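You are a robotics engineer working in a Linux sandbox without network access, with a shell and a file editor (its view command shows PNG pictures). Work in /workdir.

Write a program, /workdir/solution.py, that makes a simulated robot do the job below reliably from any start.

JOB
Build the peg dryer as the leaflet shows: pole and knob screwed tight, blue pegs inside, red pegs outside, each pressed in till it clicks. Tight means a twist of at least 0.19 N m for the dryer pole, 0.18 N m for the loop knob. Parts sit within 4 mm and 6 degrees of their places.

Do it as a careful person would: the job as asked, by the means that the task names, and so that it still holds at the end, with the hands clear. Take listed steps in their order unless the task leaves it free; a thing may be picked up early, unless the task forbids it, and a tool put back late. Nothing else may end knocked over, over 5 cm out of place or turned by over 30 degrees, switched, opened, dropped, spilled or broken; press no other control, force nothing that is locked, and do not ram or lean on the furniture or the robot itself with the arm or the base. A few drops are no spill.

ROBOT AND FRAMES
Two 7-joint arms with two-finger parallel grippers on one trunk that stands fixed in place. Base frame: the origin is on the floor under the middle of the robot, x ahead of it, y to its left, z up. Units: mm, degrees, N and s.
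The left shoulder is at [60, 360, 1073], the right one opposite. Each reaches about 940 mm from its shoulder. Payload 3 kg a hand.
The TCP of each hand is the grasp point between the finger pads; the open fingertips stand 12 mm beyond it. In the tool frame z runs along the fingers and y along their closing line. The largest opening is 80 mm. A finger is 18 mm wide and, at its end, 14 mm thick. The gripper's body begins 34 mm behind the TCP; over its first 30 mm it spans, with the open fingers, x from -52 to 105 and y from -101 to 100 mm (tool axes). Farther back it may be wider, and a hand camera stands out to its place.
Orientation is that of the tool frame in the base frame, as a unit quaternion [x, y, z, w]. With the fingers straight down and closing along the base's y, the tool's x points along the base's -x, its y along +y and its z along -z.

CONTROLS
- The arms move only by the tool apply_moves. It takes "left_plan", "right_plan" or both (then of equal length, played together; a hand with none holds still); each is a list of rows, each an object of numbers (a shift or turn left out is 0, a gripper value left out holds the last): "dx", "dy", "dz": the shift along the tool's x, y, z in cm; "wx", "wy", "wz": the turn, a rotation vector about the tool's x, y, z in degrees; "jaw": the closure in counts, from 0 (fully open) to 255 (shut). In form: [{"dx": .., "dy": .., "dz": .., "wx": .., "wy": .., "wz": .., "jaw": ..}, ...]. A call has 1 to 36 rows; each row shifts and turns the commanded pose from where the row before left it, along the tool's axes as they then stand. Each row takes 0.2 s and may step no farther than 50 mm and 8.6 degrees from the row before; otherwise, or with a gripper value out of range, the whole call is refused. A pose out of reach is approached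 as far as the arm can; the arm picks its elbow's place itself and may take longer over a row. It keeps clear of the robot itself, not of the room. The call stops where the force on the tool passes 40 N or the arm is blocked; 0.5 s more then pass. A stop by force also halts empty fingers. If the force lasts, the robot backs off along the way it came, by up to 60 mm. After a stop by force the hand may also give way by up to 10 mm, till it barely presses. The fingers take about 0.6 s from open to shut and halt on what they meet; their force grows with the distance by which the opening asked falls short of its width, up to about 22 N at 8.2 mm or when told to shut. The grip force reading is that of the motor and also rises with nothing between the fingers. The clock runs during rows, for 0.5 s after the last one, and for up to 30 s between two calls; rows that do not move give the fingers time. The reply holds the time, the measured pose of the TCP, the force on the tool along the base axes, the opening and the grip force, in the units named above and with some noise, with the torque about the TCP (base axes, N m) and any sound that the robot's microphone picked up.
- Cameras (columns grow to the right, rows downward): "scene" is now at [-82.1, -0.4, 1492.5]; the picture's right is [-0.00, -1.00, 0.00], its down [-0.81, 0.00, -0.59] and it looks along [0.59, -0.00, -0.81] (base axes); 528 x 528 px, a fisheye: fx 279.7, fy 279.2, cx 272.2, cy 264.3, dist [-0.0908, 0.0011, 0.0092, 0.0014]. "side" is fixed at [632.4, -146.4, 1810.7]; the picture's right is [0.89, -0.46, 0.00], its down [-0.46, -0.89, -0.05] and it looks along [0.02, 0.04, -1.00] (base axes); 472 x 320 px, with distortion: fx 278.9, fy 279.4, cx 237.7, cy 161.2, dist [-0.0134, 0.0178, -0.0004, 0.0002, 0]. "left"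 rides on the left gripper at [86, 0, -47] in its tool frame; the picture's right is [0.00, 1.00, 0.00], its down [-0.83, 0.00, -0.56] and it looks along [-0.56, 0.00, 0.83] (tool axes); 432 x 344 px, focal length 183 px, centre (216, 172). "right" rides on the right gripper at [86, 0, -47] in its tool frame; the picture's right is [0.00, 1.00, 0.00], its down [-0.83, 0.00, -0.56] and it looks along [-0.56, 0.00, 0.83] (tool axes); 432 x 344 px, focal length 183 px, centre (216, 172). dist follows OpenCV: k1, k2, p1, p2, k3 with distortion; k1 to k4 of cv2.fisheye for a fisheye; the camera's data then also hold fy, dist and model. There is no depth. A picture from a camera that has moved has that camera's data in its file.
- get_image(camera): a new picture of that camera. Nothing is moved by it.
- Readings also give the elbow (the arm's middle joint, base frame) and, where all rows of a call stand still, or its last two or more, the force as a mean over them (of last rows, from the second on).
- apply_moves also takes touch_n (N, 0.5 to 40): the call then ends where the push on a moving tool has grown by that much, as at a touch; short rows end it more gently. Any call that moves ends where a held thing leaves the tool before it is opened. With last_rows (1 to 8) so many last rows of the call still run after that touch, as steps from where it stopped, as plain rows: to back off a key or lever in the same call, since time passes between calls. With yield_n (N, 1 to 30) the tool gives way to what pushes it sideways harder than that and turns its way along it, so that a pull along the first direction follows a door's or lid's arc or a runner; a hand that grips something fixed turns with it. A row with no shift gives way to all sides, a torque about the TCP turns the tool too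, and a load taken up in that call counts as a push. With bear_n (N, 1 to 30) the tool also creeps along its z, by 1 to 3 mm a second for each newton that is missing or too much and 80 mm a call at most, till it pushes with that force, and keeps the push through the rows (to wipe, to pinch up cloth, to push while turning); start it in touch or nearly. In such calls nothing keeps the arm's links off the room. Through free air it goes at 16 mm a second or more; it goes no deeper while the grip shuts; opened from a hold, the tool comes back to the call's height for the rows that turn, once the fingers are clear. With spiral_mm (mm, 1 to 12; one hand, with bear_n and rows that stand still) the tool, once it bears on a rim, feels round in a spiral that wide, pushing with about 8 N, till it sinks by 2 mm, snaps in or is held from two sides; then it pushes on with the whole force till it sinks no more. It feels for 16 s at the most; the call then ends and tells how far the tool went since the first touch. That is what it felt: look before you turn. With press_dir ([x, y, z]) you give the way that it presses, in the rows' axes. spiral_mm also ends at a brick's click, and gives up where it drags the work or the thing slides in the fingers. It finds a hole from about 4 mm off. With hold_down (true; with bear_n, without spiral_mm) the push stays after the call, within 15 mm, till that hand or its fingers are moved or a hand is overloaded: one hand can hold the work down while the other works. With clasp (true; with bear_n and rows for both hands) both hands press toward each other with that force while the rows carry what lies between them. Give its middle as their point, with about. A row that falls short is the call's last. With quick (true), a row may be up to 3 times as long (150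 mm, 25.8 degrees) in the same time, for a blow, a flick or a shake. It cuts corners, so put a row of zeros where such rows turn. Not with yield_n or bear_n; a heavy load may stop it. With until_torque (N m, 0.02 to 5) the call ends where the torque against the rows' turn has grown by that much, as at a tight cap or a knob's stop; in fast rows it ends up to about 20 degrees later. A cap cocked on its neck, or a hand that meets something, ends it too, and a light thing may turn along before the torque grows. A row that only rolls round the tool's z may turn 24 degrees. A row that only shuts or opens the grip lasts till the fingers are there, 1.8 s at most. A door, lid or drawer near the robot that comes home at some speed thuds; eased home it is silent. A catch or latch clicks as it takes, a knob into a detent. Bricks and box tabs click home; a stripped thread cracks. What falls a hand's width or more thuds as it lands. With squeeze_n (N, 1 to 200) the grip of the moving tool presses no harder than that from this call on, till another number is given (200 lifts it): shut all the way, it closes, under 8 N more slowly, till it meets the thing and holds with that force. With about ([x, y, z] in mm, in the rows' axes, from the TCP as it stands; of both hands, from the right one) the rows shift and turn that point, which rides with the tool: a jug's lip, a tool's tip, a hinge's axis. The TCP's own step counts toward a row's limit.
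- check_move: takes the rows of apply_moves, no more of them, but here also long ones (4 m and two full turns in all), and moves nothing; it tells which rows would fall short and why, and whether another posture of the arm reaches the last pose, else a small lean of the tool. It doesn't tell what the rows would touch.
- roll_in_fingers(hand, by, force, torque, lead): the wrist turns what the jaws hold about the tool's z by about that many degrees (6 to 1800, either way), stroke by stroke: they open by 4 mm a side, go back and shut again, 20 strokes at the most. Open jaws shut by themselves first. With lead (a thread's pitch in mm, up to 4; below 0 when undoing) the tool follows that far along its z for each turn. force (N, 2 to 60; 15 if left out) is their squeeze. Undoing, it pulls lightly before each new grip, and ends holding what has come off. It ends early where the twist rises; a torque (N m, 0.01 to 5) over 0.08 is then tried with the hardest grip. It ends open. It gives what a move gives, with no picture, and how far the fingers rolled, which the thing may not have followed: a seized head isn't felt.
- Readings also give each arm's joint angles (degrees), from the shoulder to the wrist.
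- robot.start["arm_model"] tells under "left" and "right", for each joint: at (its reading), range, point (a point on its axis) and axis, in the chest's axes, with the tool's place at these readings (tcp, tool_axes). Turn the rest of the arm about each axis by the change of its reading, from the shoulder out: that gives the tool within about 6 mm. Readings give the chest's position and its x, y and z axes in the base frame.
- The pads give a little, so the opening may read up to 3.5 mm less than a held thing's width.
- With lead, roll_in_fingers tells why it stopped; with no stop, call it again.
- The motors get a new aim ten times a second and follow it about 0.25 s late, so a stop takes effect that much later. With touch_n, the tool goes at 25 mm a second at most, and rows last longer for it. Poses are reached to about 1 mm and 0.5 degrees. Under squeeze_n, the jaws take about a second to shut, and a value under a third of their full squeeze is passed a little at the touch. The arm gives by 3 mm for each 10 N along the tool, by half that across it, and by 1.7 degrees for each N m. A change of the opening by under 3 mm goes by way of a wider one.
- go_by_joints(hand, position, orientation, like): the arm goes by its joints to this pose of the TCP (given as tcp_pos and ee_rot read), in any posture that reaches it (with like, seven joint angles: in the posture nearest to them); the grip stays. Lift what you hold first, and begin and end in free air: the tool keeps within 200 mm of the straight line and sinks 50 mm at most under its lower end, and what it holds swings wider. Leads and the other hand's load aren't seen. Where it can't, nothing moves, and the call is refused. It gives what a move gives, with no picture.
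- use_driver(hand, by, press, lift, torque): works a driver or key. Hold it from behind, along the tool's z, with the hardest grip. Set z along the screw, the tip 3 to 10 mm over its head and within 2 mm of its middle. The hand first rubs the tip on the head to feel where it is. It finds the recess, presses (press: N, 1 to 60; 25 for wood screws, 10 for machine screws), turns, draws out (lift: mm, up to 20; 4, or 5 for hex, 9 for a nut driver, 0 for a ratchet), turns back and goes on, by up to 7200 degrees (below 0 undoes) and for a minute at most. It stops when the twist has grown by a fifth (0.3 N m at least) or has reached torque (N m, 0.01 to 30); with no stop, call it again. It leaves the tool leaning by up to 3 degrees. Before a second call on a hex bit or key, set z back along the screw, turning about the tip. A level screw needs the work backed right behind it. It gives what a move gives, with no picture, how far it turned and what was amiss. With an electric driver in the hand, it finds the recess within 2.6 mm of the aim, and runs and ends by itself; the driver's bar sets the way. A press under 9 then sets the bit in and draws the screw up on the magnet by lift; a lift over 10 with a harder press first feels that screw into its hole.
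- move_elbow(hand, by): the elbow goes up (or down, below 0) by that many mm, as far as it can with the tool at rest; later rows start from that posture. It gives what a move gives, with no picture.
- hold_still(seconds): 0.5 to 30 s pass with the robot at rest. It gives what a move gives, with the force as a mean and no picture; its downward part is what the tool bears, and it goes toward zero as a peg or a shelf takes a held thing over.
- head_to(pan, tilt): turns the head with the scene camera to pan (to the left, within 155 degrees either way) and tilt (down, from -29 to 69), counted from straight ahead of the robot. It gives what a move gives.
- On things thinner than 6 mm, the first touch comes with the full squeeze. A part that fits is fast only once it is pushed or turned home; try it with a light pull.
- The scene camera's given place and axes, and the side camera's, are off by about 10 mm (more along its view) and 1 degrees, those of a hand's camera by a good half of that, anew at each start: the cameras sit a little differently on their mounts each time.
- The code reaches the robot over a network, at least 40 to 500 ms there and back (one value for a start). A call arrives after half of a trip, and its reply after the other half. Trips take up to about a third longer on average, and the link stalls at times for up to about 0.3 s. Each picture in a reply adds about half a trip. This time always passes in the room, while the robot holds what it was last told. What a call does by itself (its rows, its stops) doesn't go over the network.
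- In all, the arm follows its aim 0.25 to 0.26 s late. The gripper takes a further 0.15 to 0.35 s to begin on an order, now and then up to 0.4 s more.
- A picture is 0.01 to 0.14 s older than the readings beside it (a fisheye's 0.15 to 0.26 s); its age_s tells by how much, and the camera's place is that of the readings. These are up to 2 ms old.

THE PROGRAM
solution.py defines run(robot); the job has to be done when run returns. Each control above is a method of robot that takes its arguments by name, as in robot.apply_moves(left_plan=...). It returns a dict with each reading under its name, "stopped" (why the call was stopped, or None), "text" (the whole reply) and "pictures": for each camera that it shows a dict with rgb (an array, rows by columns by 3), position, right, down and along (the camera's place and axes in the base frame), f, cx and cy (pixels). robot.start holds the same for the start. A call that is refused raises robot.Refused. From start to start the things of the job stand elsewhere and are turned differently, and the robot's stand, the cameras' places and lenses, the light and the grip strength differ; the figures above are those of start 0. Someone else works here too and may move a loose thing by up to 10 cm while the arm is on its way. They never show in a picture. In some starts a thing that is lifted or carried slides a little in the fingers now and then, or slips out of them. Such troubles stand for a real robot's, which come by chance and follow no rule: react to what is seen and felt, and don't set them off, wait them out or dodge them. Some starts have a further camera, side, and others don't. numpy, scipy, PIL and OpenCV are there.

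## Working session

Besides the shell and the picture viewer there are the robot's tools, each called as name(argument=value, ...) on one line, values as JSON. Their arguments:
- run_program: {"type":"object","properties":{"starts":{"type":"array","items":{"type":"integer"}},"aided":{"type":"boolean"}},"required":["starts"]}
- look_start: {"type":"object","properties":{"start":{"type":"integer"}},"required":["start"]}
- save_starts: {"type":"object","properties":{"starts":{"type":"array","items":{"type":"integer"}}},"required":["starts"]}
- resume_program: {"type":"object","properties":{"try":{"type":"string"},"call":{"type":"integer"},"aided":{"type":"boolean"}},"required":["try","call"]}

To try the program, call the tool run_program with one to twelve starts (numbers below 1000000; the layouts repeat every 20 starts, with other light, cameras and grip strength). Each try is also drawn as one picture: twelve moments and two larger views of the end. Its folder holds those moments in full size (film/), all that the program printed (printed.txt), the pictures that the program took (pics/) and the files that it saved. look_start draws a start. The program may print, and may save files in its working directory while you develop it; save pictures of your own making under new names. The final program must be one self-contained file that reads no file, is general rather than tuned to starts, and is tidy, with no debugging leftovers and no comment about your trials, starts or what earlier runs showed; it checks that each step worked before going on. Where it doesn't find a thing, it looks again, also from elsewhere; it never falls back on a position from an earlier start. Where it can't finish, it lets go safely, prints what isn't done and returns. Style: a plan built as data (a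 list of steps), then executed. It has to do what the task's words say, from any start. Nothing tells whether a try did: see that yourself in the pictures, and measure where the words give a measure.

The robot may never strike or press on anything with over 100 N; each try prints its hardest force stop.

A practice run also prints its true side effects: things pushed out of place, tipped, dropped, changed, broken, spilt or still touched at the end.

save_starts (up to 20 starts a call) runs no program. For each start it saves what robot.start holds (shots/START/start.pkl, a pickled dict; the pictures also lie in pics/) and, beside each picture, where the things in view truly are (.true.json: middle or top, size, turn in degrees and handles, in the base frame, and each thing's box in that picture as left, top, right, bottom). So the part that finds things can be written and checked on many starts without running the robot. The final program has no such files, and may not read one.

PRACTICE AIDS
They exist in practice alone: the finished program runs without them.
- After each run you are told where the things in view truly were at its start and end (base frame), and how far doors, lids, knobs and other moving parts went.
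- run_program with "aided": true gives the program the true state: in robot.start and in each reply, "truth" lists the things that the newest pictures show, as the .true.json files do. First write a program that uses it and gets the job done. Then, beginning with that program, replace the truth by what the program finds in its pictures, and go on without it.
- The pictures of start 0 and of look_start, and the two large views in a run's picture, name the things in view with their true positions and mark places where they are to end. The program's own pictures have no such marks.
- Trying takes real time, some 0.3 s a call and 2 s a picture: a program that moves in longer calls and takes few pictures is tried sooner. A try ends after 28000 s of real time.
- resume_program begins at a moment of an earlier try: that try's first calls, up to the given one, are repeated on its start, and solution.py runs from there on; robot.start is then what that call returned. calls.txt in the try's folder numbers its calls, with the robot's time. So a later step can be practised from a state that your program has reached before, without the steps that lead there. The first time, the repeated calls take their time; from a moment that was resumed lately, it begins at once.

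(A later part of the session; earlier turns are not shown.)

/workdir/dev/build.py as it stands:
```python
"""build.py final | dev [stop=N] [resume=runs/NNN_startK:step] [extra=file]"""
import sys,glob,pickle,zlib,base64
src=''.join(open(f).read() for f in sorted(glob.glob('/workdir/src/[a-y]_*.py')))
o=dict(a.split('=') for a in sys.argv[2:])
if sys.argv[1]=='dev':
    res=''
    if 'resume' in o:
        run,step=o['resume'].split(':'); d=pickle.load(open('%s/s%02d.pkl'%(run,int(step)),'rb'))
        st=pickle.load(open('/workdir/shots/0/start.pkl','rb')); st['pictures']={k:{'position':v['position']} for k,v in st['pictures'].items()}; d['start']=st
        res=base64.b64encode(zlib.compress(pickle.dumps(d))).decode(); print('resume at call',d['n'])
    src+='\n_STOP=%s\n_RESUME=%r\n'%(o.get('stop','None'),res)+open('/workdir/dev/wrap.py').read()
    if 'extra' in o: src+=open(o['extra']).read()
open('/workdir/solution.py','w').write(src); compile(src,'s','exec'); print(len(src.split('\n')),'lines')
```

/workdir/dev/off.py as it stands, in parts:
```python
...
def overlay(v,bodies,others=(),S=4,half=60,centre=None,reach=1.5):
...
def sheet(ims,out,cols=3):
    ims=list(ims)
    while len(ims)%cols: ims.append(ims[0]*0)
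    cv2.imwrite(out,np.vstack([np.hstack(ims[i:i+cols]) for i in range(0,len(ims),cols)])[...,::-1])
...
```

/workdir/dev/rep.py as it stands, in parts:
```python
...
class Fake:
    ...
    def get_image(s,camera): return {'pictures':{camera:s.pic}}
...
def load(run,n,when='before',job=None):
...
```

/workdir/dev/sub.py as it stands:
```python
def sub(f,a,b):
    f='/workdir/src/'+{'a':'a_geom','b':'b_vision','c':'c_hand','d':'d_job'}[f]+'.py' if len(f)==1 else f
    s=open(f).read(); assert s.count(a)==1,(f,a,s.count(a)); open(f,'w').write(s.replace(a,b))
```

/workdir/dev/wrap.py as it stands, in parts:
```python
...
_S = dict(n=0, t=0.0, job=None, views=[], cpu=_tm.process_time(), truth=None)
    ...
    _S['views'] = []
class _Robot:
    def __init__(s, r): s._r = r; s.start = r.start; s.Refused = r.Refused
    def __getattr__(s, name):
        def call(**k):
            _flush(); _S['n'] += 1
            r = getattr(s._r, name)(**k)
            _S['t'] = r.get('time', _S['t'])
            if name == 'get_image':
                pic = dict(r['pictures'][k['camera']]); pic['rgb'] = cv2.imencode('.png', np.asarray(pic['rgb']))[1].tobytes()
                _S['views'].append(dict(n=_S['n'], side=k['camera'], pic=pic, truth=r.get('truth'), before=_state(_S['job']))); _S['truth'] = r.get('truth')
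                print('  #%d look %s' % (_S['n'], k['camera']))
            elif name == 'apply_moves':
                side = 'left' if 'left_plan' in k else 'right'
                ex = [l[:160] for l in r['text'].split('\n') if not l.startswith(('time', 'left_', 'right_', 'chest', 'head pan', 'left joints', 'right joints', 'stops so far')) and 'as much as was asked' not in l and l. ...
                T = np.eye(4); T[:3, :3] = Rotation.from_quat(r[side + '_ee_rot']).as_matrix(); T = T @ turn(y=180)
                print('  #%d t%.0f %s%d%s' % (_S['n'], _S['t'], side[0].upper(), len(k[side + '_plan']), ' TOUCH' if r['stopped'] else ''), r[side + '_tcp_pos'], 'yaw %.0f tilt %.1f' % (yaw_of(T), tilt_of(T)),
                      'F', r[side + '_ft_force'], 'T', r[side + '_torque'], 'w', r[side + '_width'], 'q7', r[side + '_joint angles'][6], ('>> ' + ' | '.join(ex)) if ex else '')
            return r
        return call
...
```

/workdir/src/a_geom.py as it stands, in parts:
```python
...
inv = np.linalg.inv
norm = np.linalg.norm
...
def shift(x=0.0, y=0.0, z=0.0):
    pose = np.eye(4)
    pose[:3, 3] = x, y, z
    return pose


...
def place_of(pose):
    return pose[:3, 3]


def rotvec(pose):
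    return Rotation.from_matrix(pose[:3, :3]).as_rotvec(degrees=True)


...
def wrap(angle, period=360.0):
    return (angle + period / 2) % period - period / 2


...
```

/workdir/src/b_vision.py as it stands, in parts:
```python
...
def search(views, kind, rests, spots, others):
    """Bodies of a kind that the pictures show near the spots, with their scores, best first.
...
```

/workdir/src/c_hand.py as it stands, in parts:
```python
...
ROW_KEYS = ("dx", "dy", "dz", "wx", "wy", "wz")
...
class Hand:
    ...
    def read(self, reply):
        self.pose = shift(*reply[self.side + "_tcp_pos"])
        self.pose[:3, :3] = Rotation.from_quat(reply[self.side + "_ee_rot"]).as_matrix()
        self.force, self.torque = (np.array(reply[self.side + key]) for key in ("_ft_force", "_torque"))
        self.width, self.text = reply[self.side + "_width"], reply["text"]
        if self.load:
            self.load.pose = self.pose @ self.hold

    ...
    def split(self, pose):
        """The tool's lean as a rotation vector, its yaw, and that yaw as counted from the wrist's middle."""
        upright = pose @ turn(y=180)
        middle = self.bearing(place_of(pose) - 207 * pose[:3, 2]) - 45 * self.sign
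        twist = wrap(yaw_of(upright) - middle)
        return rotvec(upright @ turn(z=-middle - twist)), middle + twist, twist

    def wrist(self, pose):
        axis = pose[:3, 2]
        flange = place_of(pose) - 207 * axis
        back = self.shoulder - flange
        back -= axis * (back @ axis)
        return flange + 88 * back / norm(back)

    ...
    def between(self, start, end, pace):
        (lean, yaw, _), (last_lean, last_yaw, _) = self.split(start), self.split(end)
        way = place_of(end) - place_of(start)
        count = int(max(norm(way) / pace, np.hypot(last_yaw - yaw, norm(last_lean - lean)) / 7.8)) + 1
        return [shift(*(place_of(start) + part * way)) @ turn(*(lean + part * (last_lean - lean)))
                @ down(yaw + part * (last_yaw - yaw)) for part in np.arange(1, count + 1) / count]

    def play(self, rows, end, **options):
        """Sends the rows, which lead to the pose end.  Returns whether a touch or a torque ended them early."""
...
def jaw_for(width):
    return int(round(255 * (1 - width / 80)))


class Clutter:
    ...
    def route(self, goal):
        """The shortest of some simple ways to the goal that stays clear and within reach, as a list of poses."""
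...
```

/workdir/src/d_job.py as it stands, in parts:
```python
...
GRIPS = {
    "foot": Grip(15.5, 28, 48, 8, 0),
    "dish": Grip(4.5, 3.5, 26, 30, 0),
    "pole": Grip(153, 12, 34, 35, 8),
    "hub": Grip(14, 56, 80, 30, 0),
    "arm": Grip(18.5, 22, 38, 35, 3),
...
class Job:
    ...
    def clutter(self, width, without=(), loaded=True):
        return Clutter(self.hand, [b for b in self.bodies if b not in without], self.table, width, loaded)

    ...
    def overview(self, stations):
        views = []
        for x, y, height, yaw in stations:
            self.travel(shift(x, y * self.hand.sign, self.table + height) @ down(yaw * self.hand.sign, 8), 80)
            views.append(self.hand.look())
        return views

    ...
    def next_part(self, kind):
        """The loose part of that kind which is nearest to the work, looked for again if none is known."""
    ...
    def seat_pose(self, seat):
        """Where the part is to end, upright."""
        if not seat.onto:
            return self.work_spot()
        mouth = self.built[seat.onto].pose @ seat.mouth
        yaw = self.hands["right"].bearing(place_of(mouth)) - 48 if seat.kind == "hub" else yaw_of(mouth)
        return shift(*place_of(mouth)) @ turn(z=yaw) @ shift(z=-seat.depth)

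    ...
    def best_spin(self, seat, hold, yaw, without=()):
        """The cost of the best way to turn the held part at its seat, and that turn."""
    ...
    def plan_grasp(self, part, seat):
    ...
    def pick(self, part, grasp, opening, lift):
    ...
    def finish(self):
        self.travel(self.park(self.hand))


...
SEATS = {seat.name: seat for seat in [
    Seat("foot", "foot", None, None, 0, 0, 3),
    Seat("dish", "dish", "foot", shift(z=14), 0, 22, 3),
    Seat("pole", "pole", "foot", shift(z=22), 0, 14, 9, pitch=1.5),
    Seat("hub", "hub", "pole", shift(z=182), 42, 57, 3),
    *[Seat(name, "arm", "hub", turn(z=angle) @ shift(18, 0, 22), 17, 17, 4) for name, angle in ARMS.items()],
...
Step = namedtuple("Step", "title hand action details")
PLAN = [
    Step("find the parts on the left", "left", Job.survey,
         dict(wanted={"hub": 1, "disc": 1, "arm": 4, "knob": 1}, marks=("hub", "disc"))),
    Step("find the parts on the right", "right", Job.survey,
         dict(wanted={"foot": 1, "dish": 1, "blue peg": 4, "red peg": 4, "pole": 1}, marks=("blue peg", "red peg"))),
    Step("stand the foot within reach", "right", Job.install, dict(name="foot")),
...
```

```bash
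cd /workdir && cat > dev/lg.sh <<'EOF'
#!/bin/bash
# lg.sh run from to [cols]
awk -v a="== STEP $2 " -v b="== STEP $(( ${3:-$2} + 1 )) " 'index($0,a)==1{p=1} index($0,b)==1{p=0} p' /workdir/runs/$1/printed.txt | sed -e 's/ tilt / /; s/\[//g; s/\]//g; s/,//g; s/  */ /g' | cut -c1-${4:-200}
EOF
for s in 3 2; do dev/lg.sh 018_start$s 5 5 | awk '/^ #/{printf "%s:%s/%s ", $1,$(NF-10>0?9:9),$(NF-4); next} {print}' ; done; dev/lg.sh 018_start3 4 4 120 | tail -32;  dev/lg.sh 018_start2 14 14 | awk '/^ #/{printf "%s:%s/%s ", $1,$8,$(NF-4); next} {print}'
```

```text
== STEP 5 tighten the pole (call 109 t 222 cpu 46)
#110:59.9/-0.02 #111:60.0/0.02 #112:60.0/-0.03 #113:60.0/0.01 #114:60.0/0.02 #115:60.0/-0.03 #116:60.0/0.0 #117:60.0/-0.01 #118:60.0/0.01 #119:59.9/-0.02 #120:60.1/0.15 #121:59.9/0.01 #122:60.1/-0.01 #123:60.1/0.01 #124:60.2/0.01 #125:60.1/-0.01 #126:60.1/-0.01 #127:60.1/0.03 #128:60.1/0.01 #129:60.0/0.01 #130:60.0/0.01 #131:60.0/0.05 #132:60.0/0.05 #133:60.0/0.03 #134:60.1/0.03 #135:60.2/0.24 #136:60.2/0.17 #137:60.2/0.21 #138:60.2/0.21 #139:60.3/0.27 #140:60.1/0.16 #141:60.1/0.2 #142:60.1/0.13 #143:60.2/0.23 #144:60.1/0.33 #145:60.2/0.15 #146:60.0/0.05 #147:60.1/0.04 #148:60.3/0.0 #149:60.0/-0.06 #150:59.9/0.03 #151:60.1/-0.07 #152:60.3/0.0 #153:59.9/0.0 #154:60.0/-0.02 #155:60.0/0.02 #156:60.0/0.01 #157:60.0/0.02 #158:60.0/0.02 #159:60.0/-0.01 #160:60.0/0.02 #161:60.0/-0.03 #162:60.1/0.3 #163:60.0/0.11 #164:60.1/0.38 #165:60.1/0.06 #166:60.0/0.24 #167:60.0/0.21 #168:60.0/0.19 #169:60.0/0.19 #170:60.2/0.2 #171:59.9/0.24 #172:59.7/0.21 #173:59.9/0.14 #174:59.7/0.07 #175:60.0/0.1 #176:60.0/0.26 #177:60.1/0.28 #178:60.1/0.25 #179:60.1/0.26 #180:60.0/0.51 #181:60.0/0.34 #182:60.0/0.4 #183:60.0/0.5 #184:60.0/0.02 pole tightened with 0.40 N m
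#185:60.0/0.01 #186:60.0/0.01 done: tighten the pole
== STEP 5 tighten the pole (call 115 t 266 cpu 45)
#116:59.8/-0.03 #117:59.8/0.01 #118:59.8/0.01 #119:59.8/-0.01 #120:59.8/-0.02 #121:59.8/0.0 #122:59.8/0.01 #123:59.8/0.0 #124:59.8/-0.01 #125:59.8/-0.01 #126:60.1/0.07 #127:59.9/0.15 #128:59.8/0.26 #129:59.9/0.27 #130:59.9/0.19 #131:59.9/0.17 #132:60.0/0.21 #133:60.0/0.23 #134:60.1/0.24 #135:59.9/0.14 #136:59.9/0.25 #137:59.9/0.17 #138:60.0/0.13 #139:60.0/0.1 #140:59.9/0.34 #141:59.9/0.27 #142:59.8/0.2 #143:59.8/0.13 #144:60.0/0.39 #145:60.0/0.36 #146:60.0/0.24 #147:59.9/0.21 #148:59.7/0.42 #149:59.7/0.35 #150:59.6/0.32 #151:59.6/0.32 #152:59.8/0.02 pole tightened with 0.33 N m
#153:59.8/-0.02 #154:59.8/-0.02 done: tighten the pole
 #82 t168 R8 TOUCH 660.9 -29.7 940.4 yaw -150 0.5 F -2.3 -1.2 -0.3 T 0.04 -0.07 0.01 w 11.6 q7 -162.3 
 lowered pole off 0.03 -0.18 4.59 in tool -0.04 0.18
 #83 t176 R36 662.7 -31.3 939.6 yaw -60 0.1 F 2.7 -0.9 -4.6 T 0.09 -0.03 0.04 w 11.6 q7 88.5 
 #84 t178 R7 TOUCH 663.5 -31.7 939.4 yaw -60 0.1 F 1.2 -2.3 -1.7 T 0.13 0.08 0.04 w 11.6 q7 88.6 
 #85 t178 R1 663.8 -31.8 939.3 yaw -60 0.2 F 1.0 -5.4 -2.3 T -0.15 0.01 0.0 w 11.6 q7 88.3 
 #86 t181 R1 663.8 -31.7 939.3 yaw -60 0.3 F -0.2 -0.2 0.7 T 0.0 -0.02 -0.02 w 28.6 q7 88.3 
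 #87 t184 R14 661.7 -29.2 939.9 yaw -141 0.1 F -0.1 -0.3 -0.4 T -0.01 -0.01 -0.04 w 28.6 q7 -172.0 
 #88 t185 R2 660.7 -28.6 940.3 yaw -141 0.2 F 0.0 -0.8 -0.3 T 0.0 0.03 0.0 w 28.6 q7 -171.7 
 #89 t186 R2 660.6 -28.6 940.2 yaw -141 0.2 F -0.7 0.2 0.4 T 0.01 0.0 0.0 w 28.6 q7 -171.7 
 #90 t187 R2 660.5 -29.5 940.4 yaw -141 0.2 F -0.2 0.3 0.5 T 0.01 -0.03 -0.02 w 28.6 q7 -171.8 
 #91 t189 R1 662.1 -32.1 939.5 yaw -141 0.1 F 2.9 -3.3 -0.2 T 0.01 0.0 0.01 w 11.1 q7 -171.8 
 #92 t192 R15 663.0 -32.5 938.4 yaw -71 0.2 F 0.2 -4.7 0.9 T 0.07 -0.02 -0.01 w 11.1 q7 98.5 
 #93 t194 R1 663.0 -32.7 938.3 yaw -72 0.1 F -0.5 -1.1 0.3 T 0.06 0.01 -0.02 w 28.5 q7 98.5 
 #94 t198 R15 660.4 -29.4 939.0 yaw -141 0.2 F 0.0 0.4 0.0 T -0.02 -0.02 -0.06 w 28.5 q7 -172.7 
 #95 t199 R2 659.8 -29.6 938.8 yaw -141 0.3 F -1.0 -0.5 0.0 T 0.0 0.03 -0.01 w 28.5 q7 -172.3 
 #96 t200 R2 659.8 -29.6 938.7 yaw -141 0.3 F 0.2 0.2 -0.2 T -0.02 -0.01 0.05 w 28.5 q7 -172.3 
 #97 t201 R2 659.9 -29.6 938.7 yaw -141 0.3 F -0.1 -0.9 1.0 T -0.01 -0.02 -0.01 w 28.5 q7 -172.3 
 #98 t202 R1 661.4 -32.0 938.2 yaw -141 0.3 F 3.6 -3.2 -0.7 T 0.03 0.01 0.0 w 11.1 q7 -172.4 
 #99 t206 R15 661.9 -31.7 937.2 yaw -71 0.4 F 3.7 -4.1 -0.1 T 0.01 -0.04 -0.08 w 11.1 q7 97.8 
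 #100 t208 R1 662.0 -31.7 936.8 yaw -71 0.2 F 0.8 0.3 0.3 T 0.0 0.02 -0.03 w 28.1 q7 97.5 
 #101 t211 R15 661.3 -29.7 936.6 yaw -140 0.0 F -0.1 0.3 -0.6 T -0.02 0.02 -0.02 w 28.1 q7 -173.6 
 #102 t212 R2 660.7 -30.0 936.2 yaw -141 0.1 F -0.2 -0.4 0.7 T 0.04 0.01 0.0 w 28.1 q7 -173.1 
 #103 t213 R2 660.6 -29.9 936.1 yaw -141 0.2 F 0.1 0.5 -0.1 T -0.01 0.01 0.01 w 28.1 q7 -173.1 
 #104 t214 R2 659.8 -29.2 937.3 yaw -141 0.2 F 0.5 -0.6 0.6 T 0.01 0.01 0.0 w 28.1 q7 -173.0 
 #105 t216 R1 661.5 -31.6 937.4 yaw -141 0.2 F 2.0 -4.2 -0.8 T 0.04 0.04 -0.02 w 11.6 q7 -173.2 
 #106 t219 R15 TOUCH 661.0 -30.8 936.3 yaw -2 0.5 F -0.9 0.6 1.0 T 0.06 0.05 0.16 w 11.6 q7 33.2 >> stopped in row 13 (r
 #107 t220 R1 662.1 -30.9 936.3 yaw -3 0.3 F -0.3 -0.4 -0.1 T -0.02 -0.03 0.0 w 33.4 q7 33.7 
 #108 t222 R6 660.2 -30.6 998.4 yaw -3 0.4 F 0.4 -0.5 0.5 T -0.01 -0.01 0.0 w 33.4 q7 33.5 
 #109 look right
 dryer 0.1s table 749.23 {'foot': 1.0 'dish': 0.84 'pole': 0.91} ft660.1 -30.9 dh659.9 -30.7 pe660.1 -30.8 (est-true 0.1
 seated pole True score 0.87 0. 0. -1. 0. 0. 0. (est-true 0.1 0.2 -0.1 0)
done: screw the pole on
== STEP 14 tighten the knob (call 350 t 738 cpu 72)
#351:-60/0.01 #352:-60/-0.01 #353:-60/0.0 #354:-60/0.01 #355:-60/0.02 #356:-60/-0.04 #357:-60/-0.02 #358:-60/-0.01 #359:-60/0.04 #360:-60/0.03 #361:-67/0.06 #362:-74/0.13 #363:-79/0.13 #364:-84/0.15 #365:-88/0.17 #366:-92/0.26 #367:-92/0.15 #368:-92/0.07 #369:-92/0.06 #370:-98/0.22 #371:-98/0.16 #372:-98/0.1 #373:-98/0.11 #374:-103/0.25 #375:-103/0.29 #376:-103/0.19 #377:-104/0.15 #378:-106/0.37 #379:-106/0.25 #380:-106/0.14 #381:-106/0.1 #382:-110/0.18 #383:-114/0.29 #384:-114/0.2 #385:-114/0.12 #386:-114/0.05 #387:-118/0.48 #388:-118/0.36 #389:-119/0.28 #390:-119/0.23 #391:-119/-0.02 knob tightened with 0.30 N m
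#392:-119/-0.02 #393:-119/0.01 done: tighten the knob
```

```bash
cd /workdir && cat > dev/stat.py <<'EOF'
import sys,re,glob
for run in sorted(sum([glob.glob('/workdir/runs/'+a+'*') for a in sys.argv[1:]],[])):
    L=open(run+'/printed.txt').read().split('\n'); out=[]; t=0; last=0; touches=[]; 
    for l in L:
        m=re.match(r'== STEP (\d+) .*t (\d+),',l)
        if m: touches=[]; step=int(m[1])
        if 'TOUCH' in l and '#' in l: touches.append(float(re.search(r'\[(.*?)\]',l)[1].split(',')[2]))
        if 'load scan' in l: touches=[]
        if l.strip().startswith('lowered'):
            off=[float(x) for x in re.search(r'off \[(.*?)\]',l)[1].split()]
            out.append('%d:%.1f%s'%(step,off[2],''.join('/%.0f'%(z-touches[-1]+off[2]) for z in touches[:-1])))
    print(run.split('/')[-1],' '.join(out))
EOF
python3 dev/stat.py 018; grep -h "leant\|>>" runs/018*/printed.txt | sed 's/.*>> //' | cut -c1-90 | sort | uniq -c; grep -h seated runs/018*/printed.txt | awk '{print}' | sed -e 's/\[//g; s/\]//g; s/  */ /g; s/ on arm .//' | cut -c8-62 | sort | paste - - 
```

```text
018_start2 2:-0.1 3:0.1 4:4.5 7:-0.2 8:0.3 9:-1.0 10:-0.1 11:-0.0 12:0.9 13:8.0 16:-0.3 17:-0.7/11 18:-0.2 19:0.4 20:-0.5 21:-0.1/12/12 22:-1.0 23:-1.3
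018_start3 2:-0.1 3:0.2 4:4.6 7:-0.3
018_start4 2:0.1 3:-0.2 4:5.3 7:0.0 8:-0.6 9:-1.3 10:-0.4 11:-0.2 12:0.6
018_start5 2:0.2 3:-0.1 4:4.4 7:-0.4 8:-0.2 9:-0.7 10:-0.1 11:0.2 12:1.0/4 13:7.2 16:-0.6 17:-0.3 18:-0.3 19:0.0 20:-2.0 21:-0.7 22:-0.8/11/10 22:-0.3/11 23:0.2/12
     16 heard: snap
      1 stopped in row 1 (right hand): the force on the tool passed its limit at 40 N (the reading
      1 stopped in row 13 (right hand): the held thing left the tool; the commanded pose is now th
      3 stopped in row 13 (right hand): the torque grew by the amount asked; the commanded pose is
      1 stopped in row 15 (right hand): the torque grew by the amount asked; the commanded pose is
      1 stopped in row 8 (left hand): the torque grew by the amount asked; the commanded pose is n
      1 stopped in row 9 (left hand): the torque grew by the amount asked; the commanded pose is n
      3 the right forearm leant on something, up to 6 N
 arm 1 True score 0.90 0. 0. 0. 0. 0. 0. (est-true 0.7 	 arm 1 True score 0.94 0. 0. 0.5 0. 0. 0. (est-true -0.
 arm 1 True score 0.96 0. 0. 0.5 0. 0. 0. (est-true 1. 	 arm 2 True score 0.70 0. 0. 0. 0. 0. 0. (est-true 0.1 
 arm 2 True score 0.70 0. 0. 1. 0. 0. 0. (est-true -0.8	 arm 2 True score 0.95 0. 0. 0. 0. 0. 0. (est-true 0.4 
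 arm 3 True score 0.93 0. 0. -0.5 0. 0. 0. (est-true -0	 arm 3 True score 0.95 0. 0. 0.5 0. 0. 0. (est-true 0.6
 arm 3 True score 0.97 0. 0. 0. 0. 0. 0. (est-true 0.1 	 arm 4 True score 0.90 0. 0. 0.5 0. 0. 0. (est-true -0.
 arm 4 True score 0.91 0. 0. 1. 0. 0. 0. (est-true -0.4	 arm 4 True score 0.99 0. 0. 0. 0. 0. 0. (est-true -0. 
 blue peg True score 0.77 0. 0. 0. 0. 0. 0. (est-true -	 blue peg True score 0.78 0. 0. -0.5 0. 0. 0. (est-true
 blue peg True score 0.78 0. 0. -0.5 0. 0. 0. (est-true	 blue peg True score 0.81 0. 0. 0. 0. 0. 0. (est-true -
 blue peg True score 0.82 0. 0. 0.5 0. 0. 0. (est-true 	 blue peg True score 0.83 0. 0. 0.5 0. 0. 0. (est-true 
 blue peg True score 0.84 0. 0. 0.5 0. 0. 0. (est-true 	 blue peg True score 0.95 0. 0. 0. 0. 0. 0. (est-true 5
 disc True score 0.82 0. 0. 0. 0. 0. 0. (est-true 0.1 0	 disc True score 0.85 0. 0. 0. 0. 0. 0. (est-true 0. 0.
 disc True score 0.91 0. 0. -0.5 0. 0. 0. (est-true 0.2	 dish True score 0.79 0. 0. -0.5 0. 0. 0. (est-true -0.
 dish True score 0.81 0. 0. -0.5 0. 0. 0. (est-true 0. 	 dish True score 0.82 0. 0. -0.5 0. 0. 0. (est-true -0.
 dish True score 0.85 0. 0. 0. 0. 0. 0. (est-true -0.2 	 foot True score 0.85 0. 0. 0. 0. 0. 0. (est-true -0.1 
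 foot True score 0.87 0. 0. -0.5 0. 0. 0. (est-true -0.	 foot True score 0.89 0. 0. -0.5 0. 0. 0. (est-true 0.3
 foot True score 0.90 0. 0. 0.5 0. 0. 0. (est-true 0.2 	 hub True score 0.85 0. 0. 0. 0. 0. 0. (est-true -0.8 -
 hub True score 0.87 0. 0. 0. 0. 0. 0. (est-true -0.2 -	 hub True score 0.87 0. 0. 0. 0. 0. 0. (est-true -0.5 -
 hub True score 0.97 0. 0. 0. 0. 0. 0. (est-true -0.4 0	 knob True score 0.70 0. 0. -1.5 0. 0. -10. (est-true -
 knob True score 0.70 0. 0. 0. 0. 0. -10. (est-true 0.7	 pole True score 0.82 0. 0. 1. 0. 0. 0. (est-true -0. 0
 pole True score 0.84 0. 0. 0. 0. 0. 0. (est-true -0.2 	 pole True score 0.86 0. 0. 1. 0. 0. 0. (est-true -0.4 
 pole True score 0.87 0. 0. -1. 0. 0. 0. (est-true 0.1 	 red peg True score 0.80 0. 0. -1. 0. 0. 0. (est-true -
 red peg True score 0.84 0. 0. 0. 0. 0. 0. (est-true 0.	 red peg True score 0.85 0. 0. 1. 0. 0. 0. (est-true -4
 red peg True score 0.86 0. 0. 0. 0. 0. 0. (est-true -0	 red peg True score 0.86 0. 0. 0.5 0. 0. 0. (est-true -
 red peg True score 0.87 0. 0. -0.5 0. 0. 0. (est-true 	 red peg True score 0.87 0. 0. 0. 0. 0. 0. (est-true 0.
 red peg True score 0.87 0. 0. 1. 0. 0. 0. (est-true -0	
```

```bash
cd /workdir && ls runs/018_start5/film | head -20; head -3 runs/018_start5/calls.txt | cut -c1-300; python3 - <<'EOF'
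import sys; sys.argv=['x']
exec(open('/workdir/dev/rep.py').read())
ims=[]
for run,n in (('018_start5',621),('018_start4',329),('018_start4',93),('018_start5',536)):
    j,v=load(run,n,'after'); j0,_=load(run,n)
    bodies=[b for b in j0.bodies if b.shape.colour]+v.riders[1:]
    ims.append(overlay(v,bodies,j0.bodies,S=3,half=100,centre=np.array([216,215])))
sheet(ims,'/tmp/o.png',2)
EOF
```

```text
00_0s.png
01_68s.png
02_110s.png
03_163s.png
04_240s.png
05_332s.png
06_415s.png
07_576s.png
08_793s.png
09_1038s.png
10_1155s.png
11_1318s.png
1 2.5 s apply_moves
2 4.5 s apply_moves
3 7.4 s apply_moves
```

View /tmp/o.png

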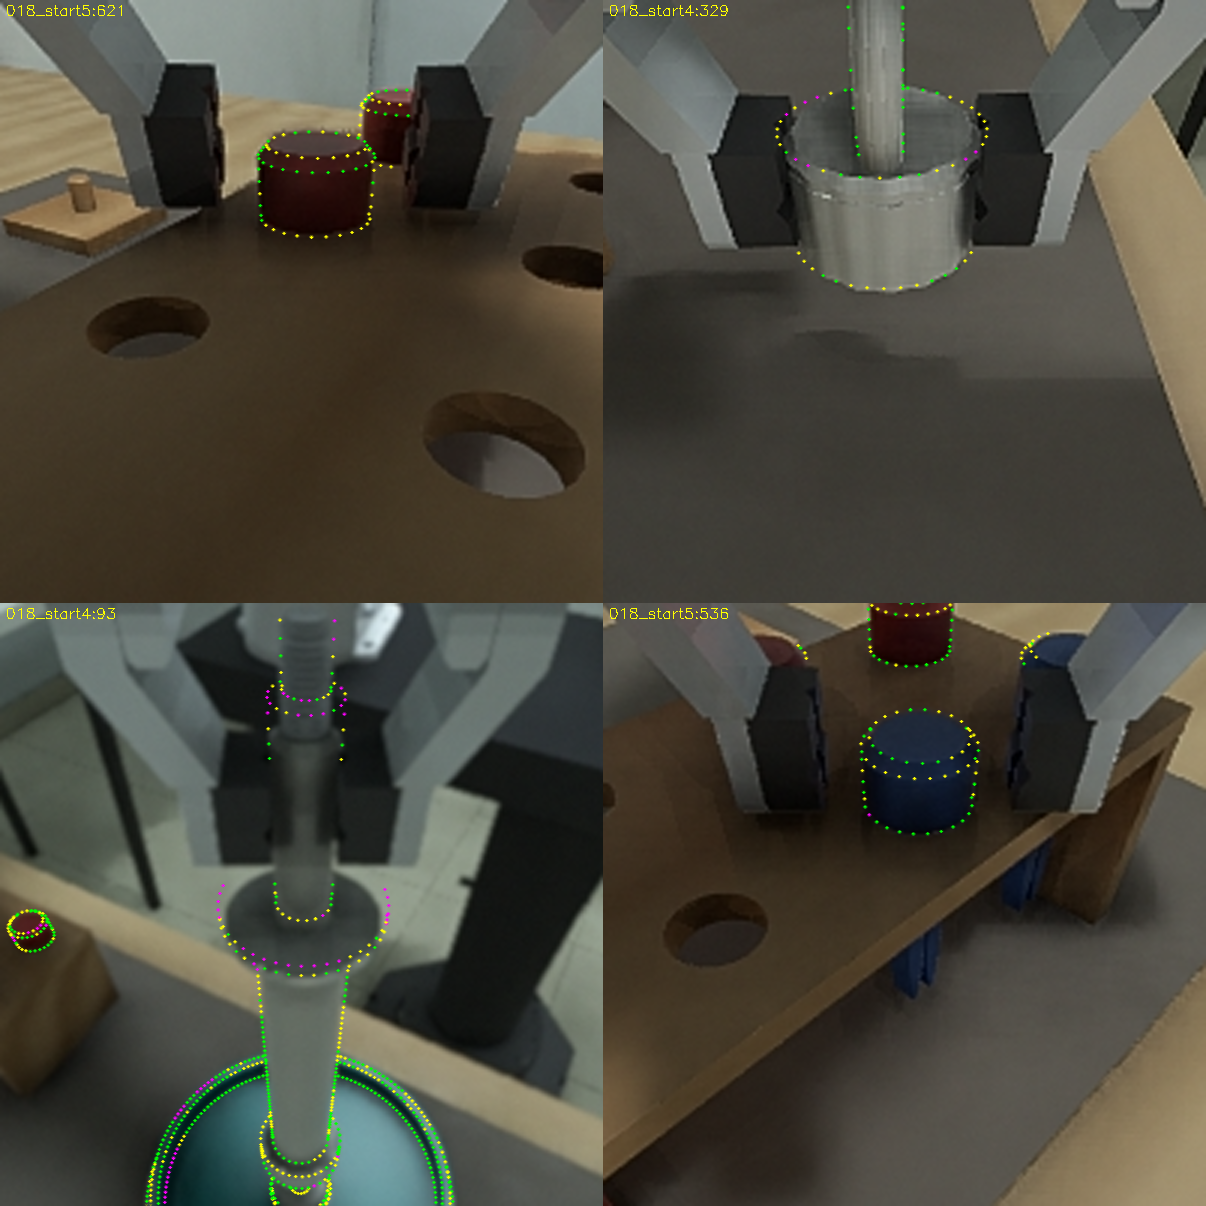

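```bash
cd /workdir && python3 - <<'EOF'
import cv2,numpy as np
ims=[cv2.imread('runs/018_start5/film/'+f) for f in ('09_1038s.png','10_1155s.png','11_1318s.png')]+[cv2.imread('runs/018_start5/film/00_0s.png')]
print([i.shape for i in ims])
ims=[cv2.resize(i,None,fx=1.4,fy=1.4,interpolation=cv2.INTER_CUBIC) for i in ims]
cv2.imwrite('/tmp/o.png',np.vstack([np.hstack(ims[:2]),np.hstack(ims[2:])]))
EOF
ls runs/018_start5 | grep -v "pkl" ; ls runs/018_start5/pics | head -5; grep -n "leant" runs/018_start5/printed.txt | cut -c1-260
```

```text
[(400, 640, 3), (400, 640, 3), (400, 640, 3), (400, 640, 3)]
calls.txt
film
film.png
pics
printed.txt
solution.py
000_left.json
000_left.png
000_right.json
000_right.png
000_scene.json
865:  #620 t1184 R16 [676.1, -323.0, 825.1] yaw -60 tilt 14.8 F [0.3, 0.3, 1.4] T [0.01, 0.02, 0.01] w 34.0 q7 31.1 >> the right forearm leant on something, up to 6 N
869:  #622 t1186 R1 [675.6, -323.1, 825.1] yaw -60 tilt 14.8 F [1.0, 1.5, 1.3] T [0.0, 0.07, -0.02] w 47.9 q7 31.1 >> the right forearm leant on something, up to 6 N
870:  #623 t1187 R3 [670.7, -316.0, 854.4] yaw -60 tilt 14.8 F [0.0, 1.2, 0.0] T [-0.03, 0.01, -0.03] w 48.0 q7 32.0 >> the right forearm leant on something, up to 6 N
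```

View /tmp/o.png

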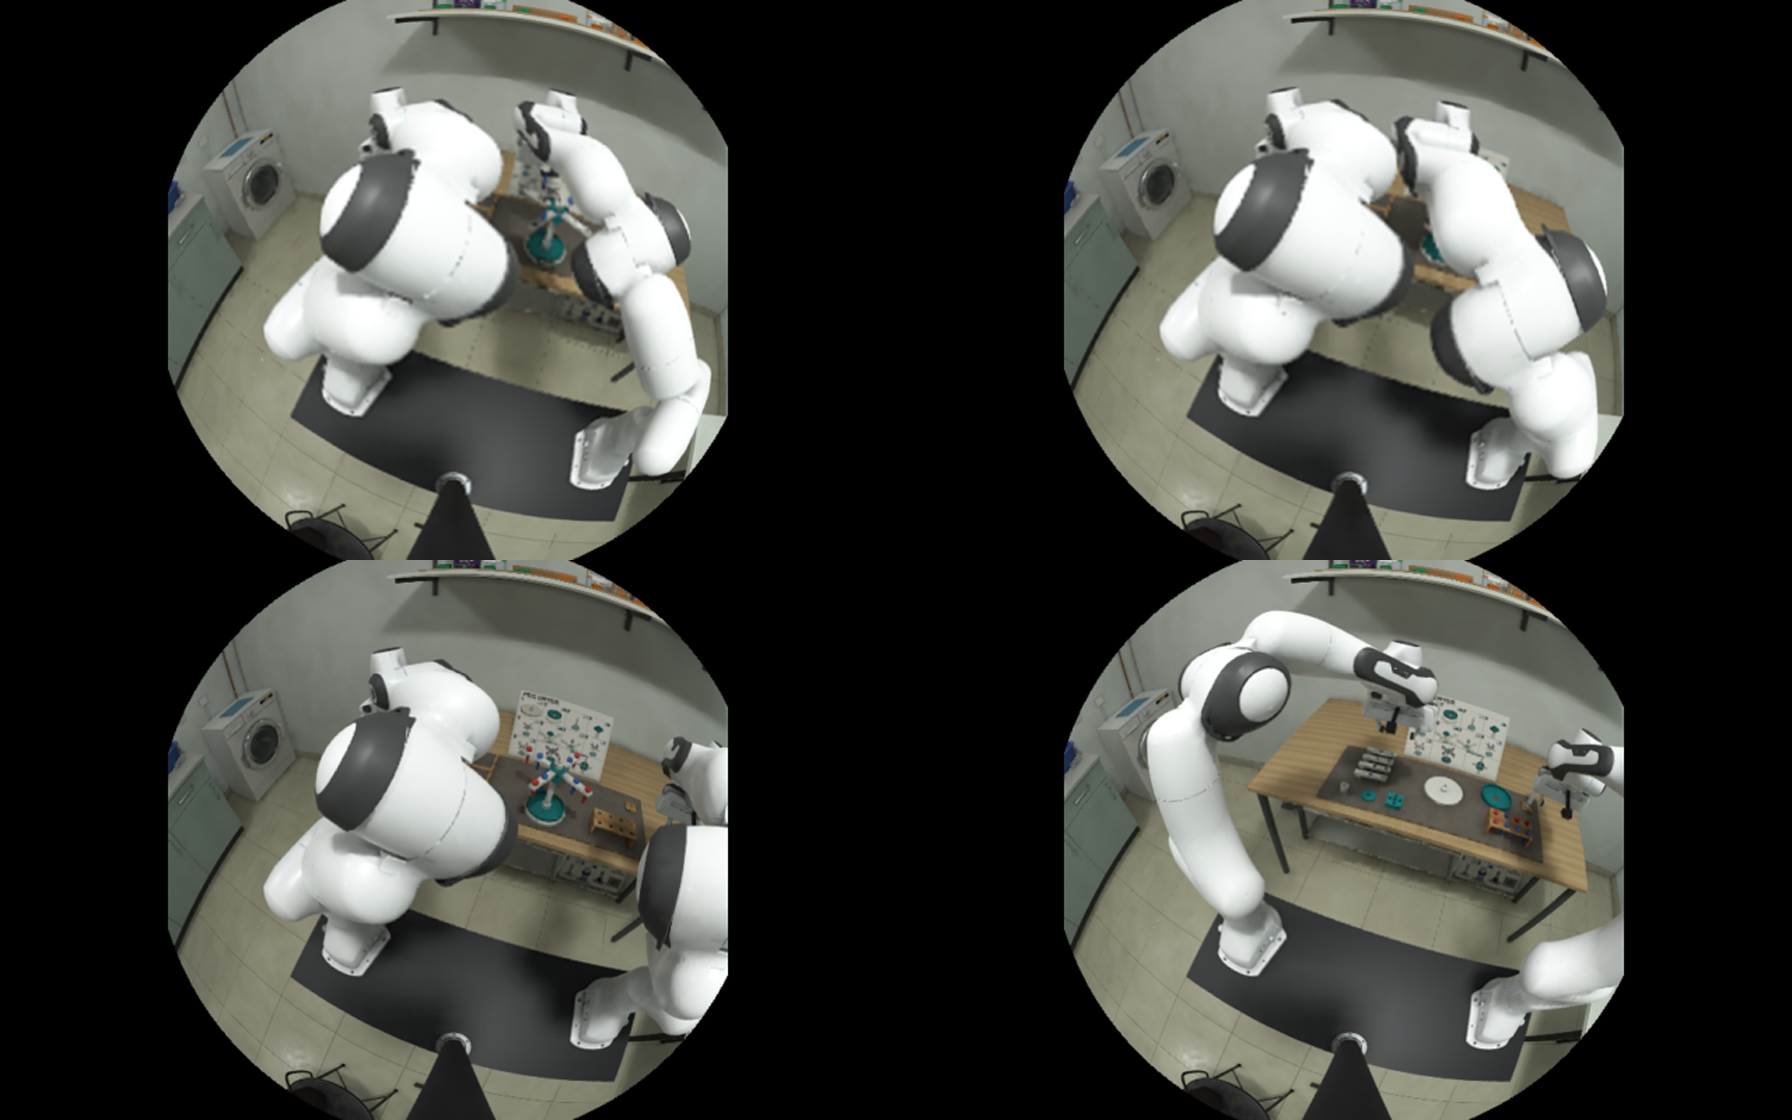

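```bash
cd /workdir && python3 - <<'EOF'
import pickle,numpy as np
st=pickle.load(open('shots/0/start.pkl','rb'))
m=st['arm_model']
for side in ('left','right'):
    print(side)
    v=m[side]
    for k,x in (v.items() if isinstance(v,dict) else enumerate(v)): print(' ',k,x)
print([k for k in st])
EOF
cat > dev/x_drop.py <<'EOF'

def _drops(job, names, fractions):
    for name, fraction in zip(names, fractions):
        try:
            seat = SEATS[name]; grip = GRIPS[seat.kind]; hand = job.hand
            part = job.next_part(seat.kind)
            job.pick(part, job.plan_grasp(part, seat), grip.opening, grip.lift)
            cost, spin = job.best_spin(seat, hand.hold, hand.split(hand.aim)[1])
            goal = shift(z=seat.entry + 28) @ job.seat_pose(seat) @ spin @ inv(hand.hold)
            way = job.clutter(hand.width).route(goal)
            poses = [hand.aim]
            for g in way: poses += hand.between(poses[-1], g, 40)
            rows = [dict(zip(ROW_KEYS, np.r_[place_of(s) / 10, rotvec(s)].tolist())) for s in [inv(a) @ b for a, b in zip(poses, poses[1:])]]
            k = max(0, int(fraction * len(rows)) - 2); rows[k]['jaw'] = jaw_for(hand.width + 14)
            print('DROP', name, 'row', k, 'of', len(rows), place_of(poses[k + 2]))
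            hand.load = None
            hand.play(rows, goal)
            job.hand.robot.hold_still(seconds=3)
            job.overview([(540, 170, 300, 0), (540, 340, 280, 0)])
        except Trouble as t: print('trouble', t)
    job.overview([(620, 90, 330, 25), (620, 400, 260, -25), (600, -20, 330, 0), (680, 250, 280, 0)])
    job.finish()
    job.hand.robot.get_image(camera='scene')
    raise SystemExit
EOF
cat > dev/x1.py <<'EOF'
PLAN[16] = Step('drops', 'right', _drops, dict(names=[n for n in SEATS if 'peg' in n], fractions=[.3, .9, .6, .75, .45, .85, 1.0, .55]))
EOF
cat dev/x_drop.py dev/x1.py > /tmp/x.py
python3 - <<'EOF'
exec(open('/workdir/dev/sub.py').read())
sub('/workdir/dev/wrap.py',"            if name == 'get_image':","            if name == 'get_image' and k['camera'] in ('left', 'right'):")
sub('/workdir/dev/wrap.py',"'q7', r[side + '_joint angles'][6],","'q7', r[side + '_joint angles'][6], 'sw %.0f' % _swivel(r, side),")
sub('/workdir/dev/wrap.py',"class _Robot:","""def _swivel(r, side):
    h = _S['job'].hands[side]; T = shift(*r[side + '_tcp_pos']); T[:3, :3] = Rotation.from_quat(r[side + '_ee_rot']).as_matrix()
    a = h.wrist(T) - h.shoulder; a /= norm(a); e = np.array(r[side + '_elbow']) - h.shoulder; e -= a * (e @ a)
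    return np.degrees(np.arcsin(e @ np.cross([0, 0, 1], a) / norm(e) / norm(a[:2])))
class _Robot:""")
EOF
python3 dev/build.py dev resume=runs/018_start2:16 extra=/tmp/x.py
```

```text
left
  at [12.56, 14.38, 4.08, 98.07, -1.1, 67.6, 16.94]
  range [[-164.0, 164.0], [-99.0, 99.0], [-164.0, 164.0], [6.0, 174.0], [-164.0, 164.0], [-33.0, 179.0], [-209.0, 119.0]]
  point [[60.0, 360.0, 0.0], [60.0, 360.0, 0.0], [136.6, 342.9, 306.1], [213.1, 319.9, 285.7], [583.3, 208.8, 215.6], [583.3, 208.8, 215.6], [667.4, 183.2, 108.6]]
  axis [[0.0, 0.0, -1.0], [0.2175, 0.9761, 0.0], [-0.2424, 0.054, -0.9687], [0.2843, 0.9586, -0.0177], [-0.8844, 0.2693, 0.3812], [0.2913, 0.9566, 0.0], [0.0001, 0.0, 1.0]]
  slides [False, False, False, False, False, False, False]
  tcp [667.4, 183.2, 8.6]
  tool_axes [[-1.0, -0.0001, 0.0001], [-0.0001, 1.0, 0.0], [-0.0001, 0.0, -1.0]]
right
  at [1.62, -27.86, 1.62, 152.16, 0.92, 55.69, 2.53]
  range [[-164.0, 164.0], [-99.0, 99.0], [-164.0, 164.0], [6.0, 174.0], [-164.0, 164.0], [-33.0, 179.0], [-209.0, 119.0]]
  point [[60.0, -360.0, 0.0], [60.0, -360.0, 0.0], [-87.6, -364.2, 279.4], [-14.8, -359.8, 317.9], [348.5, -342.4, 169.6], [348.5, -342.4, 169.6], [436.4, -338.5, 62.6]]
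  axis [[0.0, 0.0, 1.0], [-0.0282, 0.9996, 0.0], [-0.4671, -0.0132, 0.8841], [-0.0532, 0.9985, -0.0132], [0.8253, 0.0365, -0.5636], [-0.0442, 0.999, 0.0], [0.0001, 0.0, -1.0]]
  slides [False, False, False, False, False, False, False]
  tcp [436.4, -338.5, -37.4]
  tool_axes [[-1.0, 0.0, 0.0], [0.0, 1.0, 0.0], [0.0001, 0.0, -1.0]]
['stopped', 'text', 'time', 'left_tcp_pos', 'left_ee_rot', 'left_ft_force', 'left_torque', 'left_width', 'left_grip_force', 'left_joint angles', 'left_elbow', 'right_tcp_pos', 'right_ee_rot', 'right_ft_force', 'right_torque', 'right_width', 'right_grip_force', 'right_joint angles', 'right_elbow', 'chest position', 'chest axes', 'head pan, tilt', 'pictures', 'arm_model']
resume at call 400
1452 lines
```

resume_program(try="018_start2", call=400, aided=true)

```text
start 2: the program ran to its end; ended at 1014 s after 104 calls; force stops 0; side effects: none; picture: runs/019_start2/film.png
truly, at the start (base frame, mm): weighted foot middle [742.0, -25.0, 767.0], turned -90.0 degrees; drip dish middle [802.0, -250.0, 758.0], turned -90.0 degrees; square hub middle [613.0, 140.0, 760.0], turned -90.0 degrees; lock disc middle [613.0, 235.0, 753.0], turned -90.0 degrees; dryer arm middle [700.0, 255.0, 766.0], turned -90.0 degrees; dryer arm middle [752.0, 255.0, 766.0], turned -90.0 degrees; dryer arm middle [804.0, 255.0, 766.0], turned -90.0 degrees; dryer arm middle [856.0, 255.0, 766.0], turned -90.0 degrees; dryer pole middle [811.0, -400.0, 855.0], turned -90.0 degrees; loop knob middle [613.0, 325.0, 770.0], turned -90.0 degrees; fork peg middle [604.0, -357.0, 790.0], turned -90.0 degrees; fork peg middle [649.0, -357.0, 790.0], turned -90.0 degrees; fork peg middle [604.0, -267.0, 790.0], turned -90.0 degrees; fork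 peg middle [649.0, -222.0, 790.0], turned -90.0 degrees; fork peg middle [604.0, -312.0, 790.0], turned -90.0 degrees; fork peg middle [649.0, -312.0, 790.0], turned -90.0 degrees
truly, at the end (base frame, mm): weighted foot middle [663.0, -24.0, 767.0], turned -141.0 degrees; drip dish middle [663.0, -23.0, 772.0], turned -141.0 degrees; square hub middle [613.0, 140.0, 760.0], turned -90.0 degrees; lock disc middle [613.0, 235.0, 753.0], turned -90.0 degrees; dryer arm middle [700.0, 255.0, 766.0], turned -90.0 degrees; dryer arm middle [752.0, 255.0, 766.0], turned -90.0 degrees; dryer arm middle [804.0, 255.0, 766.0], turned -90.0 degrees; dryer arm middle [856.0, 255.0, 766.0], turned -90.0 degrees; dryer pole middle [663.0, -24.0, 870.0], turned 26.0 degrees; loop knob middle [613.0, 325.0, 770.0], turned -90.0 degrees; fork peg middle [605.0, -357.0, 790.0], turned -90.0 degrees; fork peg middle [632.0, -278.0, 844.0], turned -68.0 degrees; fork peg middle [621.0, -149.0, 782.0], turned -8.0 degrees; fork peg middle [732.0, -202.0, 757.0], turned -80.0 degrees; fork peg middle [605.0, -312.0, 790.0], turned -90.0 degrees; fork peg middle [703.0, 97.0, 782.0], turned -102.0 degrees
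5   73.23 1041.95]
  #476 t956 R14 [717.8, 75.4, 1038.6] yaw 32 tilt 15.8 F [-0.7, -1.5, -0.2] T [-0.04, -0.01, 0.01] w 32.7 q7 26.9 sw -62 >> heard: thud
  #478 t963 R10 [538.9, -170.8, 1047.0] yaw 0 tilt 8.1 F [0.2, -0.1, -0.2] T [0.0, 0.01, 0.01] w 80.0 q7 59.5 sw -50 
  #479 look right
  #480 t966 R7 [541.6, -337.2, 1029.2] yaw 0 tilt 8.1 F [-0.7, -0.4, 0.7] T [0.01, 0.0, 0.0] w 80.0 q7 44.8 sw -58 
  #481 look right
  #482 t969 R7 [652.3, -357.5, 884.2] yaw 0 tilt 0.3 F [0.7, 0.4, 0.1] T [0.02, 0.04, 0.01] w 33.9 q7 39.5 sw -61 
  #483 look right
    locate red peg moved 1.54 score 1.00 {'red ': 0.89} [ 650.21 -356.26  756.51    0.  ] (est-true [ 0.2 -0.3 -0.5] tilt 0)
  #484 t974 R16 [649.6, -356.4, 823.4] yaw 0 tilt 0.3 F [0.5, 1.0, 0.3] T [-0.02, 0.02, -0.02] w 33.9 q7 41.4 sw -61 
  #485 look right
    locate red peg moved 0.28 score 1.00 {'red ': 0.73} [ 650.48 -356.27  756.46    0.  ] (est-true [ 0.5 -0.3 -0.5] tilt 0)
  #486 t976 R1 [649.6, -356.5, 823.5] yaw 0 tilt 0.3 F [0.2, -0.3, -0.2] T [0.02, 0.02, 0.03] w 18.3 q7 41.4 sw -61 
  #487 t979 R11 [648.0, -356.9, 898.3] yaw 0 tilt 0.3 F [0.2, -1.0, 1.0] T [0.01, 0.0, -0.02] w 18.3 q7 39.4 sw -61 
  #488 look right
    load scan 0.80 [0.  0.  1.5] {'red ': 0.78}  hold-anchor [-0.11  0.   -0.09  0.05  1.63 -0.  ] (est-true [-1.   0.1 -0.5] tilt 1) 0.3s
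DROP red peg on arm 4 row 3 of 10 [ 632.32 -273.77  988.5 ]
  #489 t983 R10 [603.7, -133.7, 1040.5] yaw 61 tilt 1.5 F [0.2, -0.9, -0.1] T [0.06, 0.01, 0.02] w 32.6 q7 -2.2 sw -65 >> heard: thud
  #491 t990 R10 [540.1, -171.9, 1046.6] yaw -0 tilt 8.1 F [0.1, -0.4, 0.5] T [0.0, -0.02, -0.01] w 80.3 q7 61.0 sw -52 
  #492 look right
  #493 t994 R7 [540.1, -338.3, 1029.7] yaw -0 tilt 8.1 F [0.4, -0.9, -0.1] T [0.01, 0.05, 0.01] w 80.3 q7 45.8 sw -60 
  #494 look right
  #495 t997 R9 [620.7, -91.2, 1077.5] yaw -25 tilt 8.4 F [-0.2, -0.3, -0.6] T [0.04, -0.03, -0.01] w 80.3 q7 82.0 sw -47 
  #496 look right
  #497 t1001 R10 [618.2, -400.7, 1008.1] yaw 25 tilt 8.2 F [-0.8, 0.1, -1.1] T [0.0, -0.01, 0.02] w 80.3 q7 10.9 sw -65 
  #498 look right
  #499 t1005 R13 [597.1, 20.5, 1073.4] yaw 0 tilt 8.1 F [-0.2, 0.2, -0.7] T [0.02, -0.01, 0.01] w 80.3 q7 66.1 sw -52 
  #500 look right
  #501 t1009 R10 [680.7, -251.6, 1027.9] yaw 0 tilt 8.0 F [-0.3, -0.3, 1.1] T [0.01, -0.01, -0.04] w 80.3 q7 44.6 sw -56 
  #502 look right
  #503 t1013 R9 [471.0, -402.0, 1049.7] yaw 0 tilt 0.4 F [0.0, 0.7, -0.4] T [0.02, 0.01, -0.02] w 80.3 q7 36.1 sw -61 
== END t 1013 cpu 13
```

```bash
cd /workdir; ls runs | tail -2; r=$(ls runs | tail -1); grep -E "DROP|trouble|>>|Trace|Error" runs/$r/printed.txt | cut -c1-220
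```

```text
018_start5
019_start2
trouble the blue peg is no longer where it was
  #410 t816 R12 [763.3, -181.2, 810.6] yaw 66 tilt 26.7 F [0.6, 0.4, 0.5] T [0.04, 0.02, 0.04] w 33.5 q7 -39.7 sw -33 >> right hand out of reach, approached as far as the arm can: row 8 (row 8: the arm is stretched; shor
trouble a pose was out of reach
DROP blue peg on arm 3 row 6 of 14 [ 675.73 -100.19 1049.71]
  #421 t838 R14 [697.5, 33.1, 1038.8] yaw 91 tilt 0.3 F [-0.7, 0.2, -1.0] T [-0.01, 0.0, 0.02] w 32.6 q7 -40.3 sw -57 >> heard: thud
DROP blue peg on arm 4 row 13 of 20 [ 619.44 -148.66 1032.74]
DROP red peg on arm 1 row 1 of 7 [ 672.28 -193.94  974.24]
  #450 t900 R7 [764.3, -85.5, 1038.3] yaw -59 tilt 0.8 F [0.8, 0.1, 0.8] T [-0.05, 0.03, -0.04] w 32.8 q7 95.8 sw -46 >> heard: thud
DROP red peg on arm 2 row 6 of 10 [ 536.53  -37.16 1022.16]
  #463 t928 R10 [554.1, 26.6, 1040.2] yaw -44 tilt 1.3 F [0.1, 0.5, -0.5] T [-0.02, -0.05, 0.01] w 32.7 q7 105.0 sw -37 >> heard: thud
DROP red peg on arm 3 row 12 of 14 [ 717.85   73.23 1041.95]
  #476 t956 R14 [717.8, 75.4, 1038.6] yaw 32 tilt 15.8 F [-0.7, -1.5, -0.2] T [-0.04, -0.01, 0.01] w 32.7 q7 26.9 sw -62 >> heard: thud
DROP red peg on arm 4 row 3 of 10 [ 632.32 -273.77  988.5 ]
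  #489 t983 R10 [603.7, -133.7, 1040.5] yaw 61 tilt 1.5 F [0.2, -0.9, -0.1] T [0.06, 0.01, 0.02] w 32.6 q7 -2.2 sw -65 >> heard: thud
```

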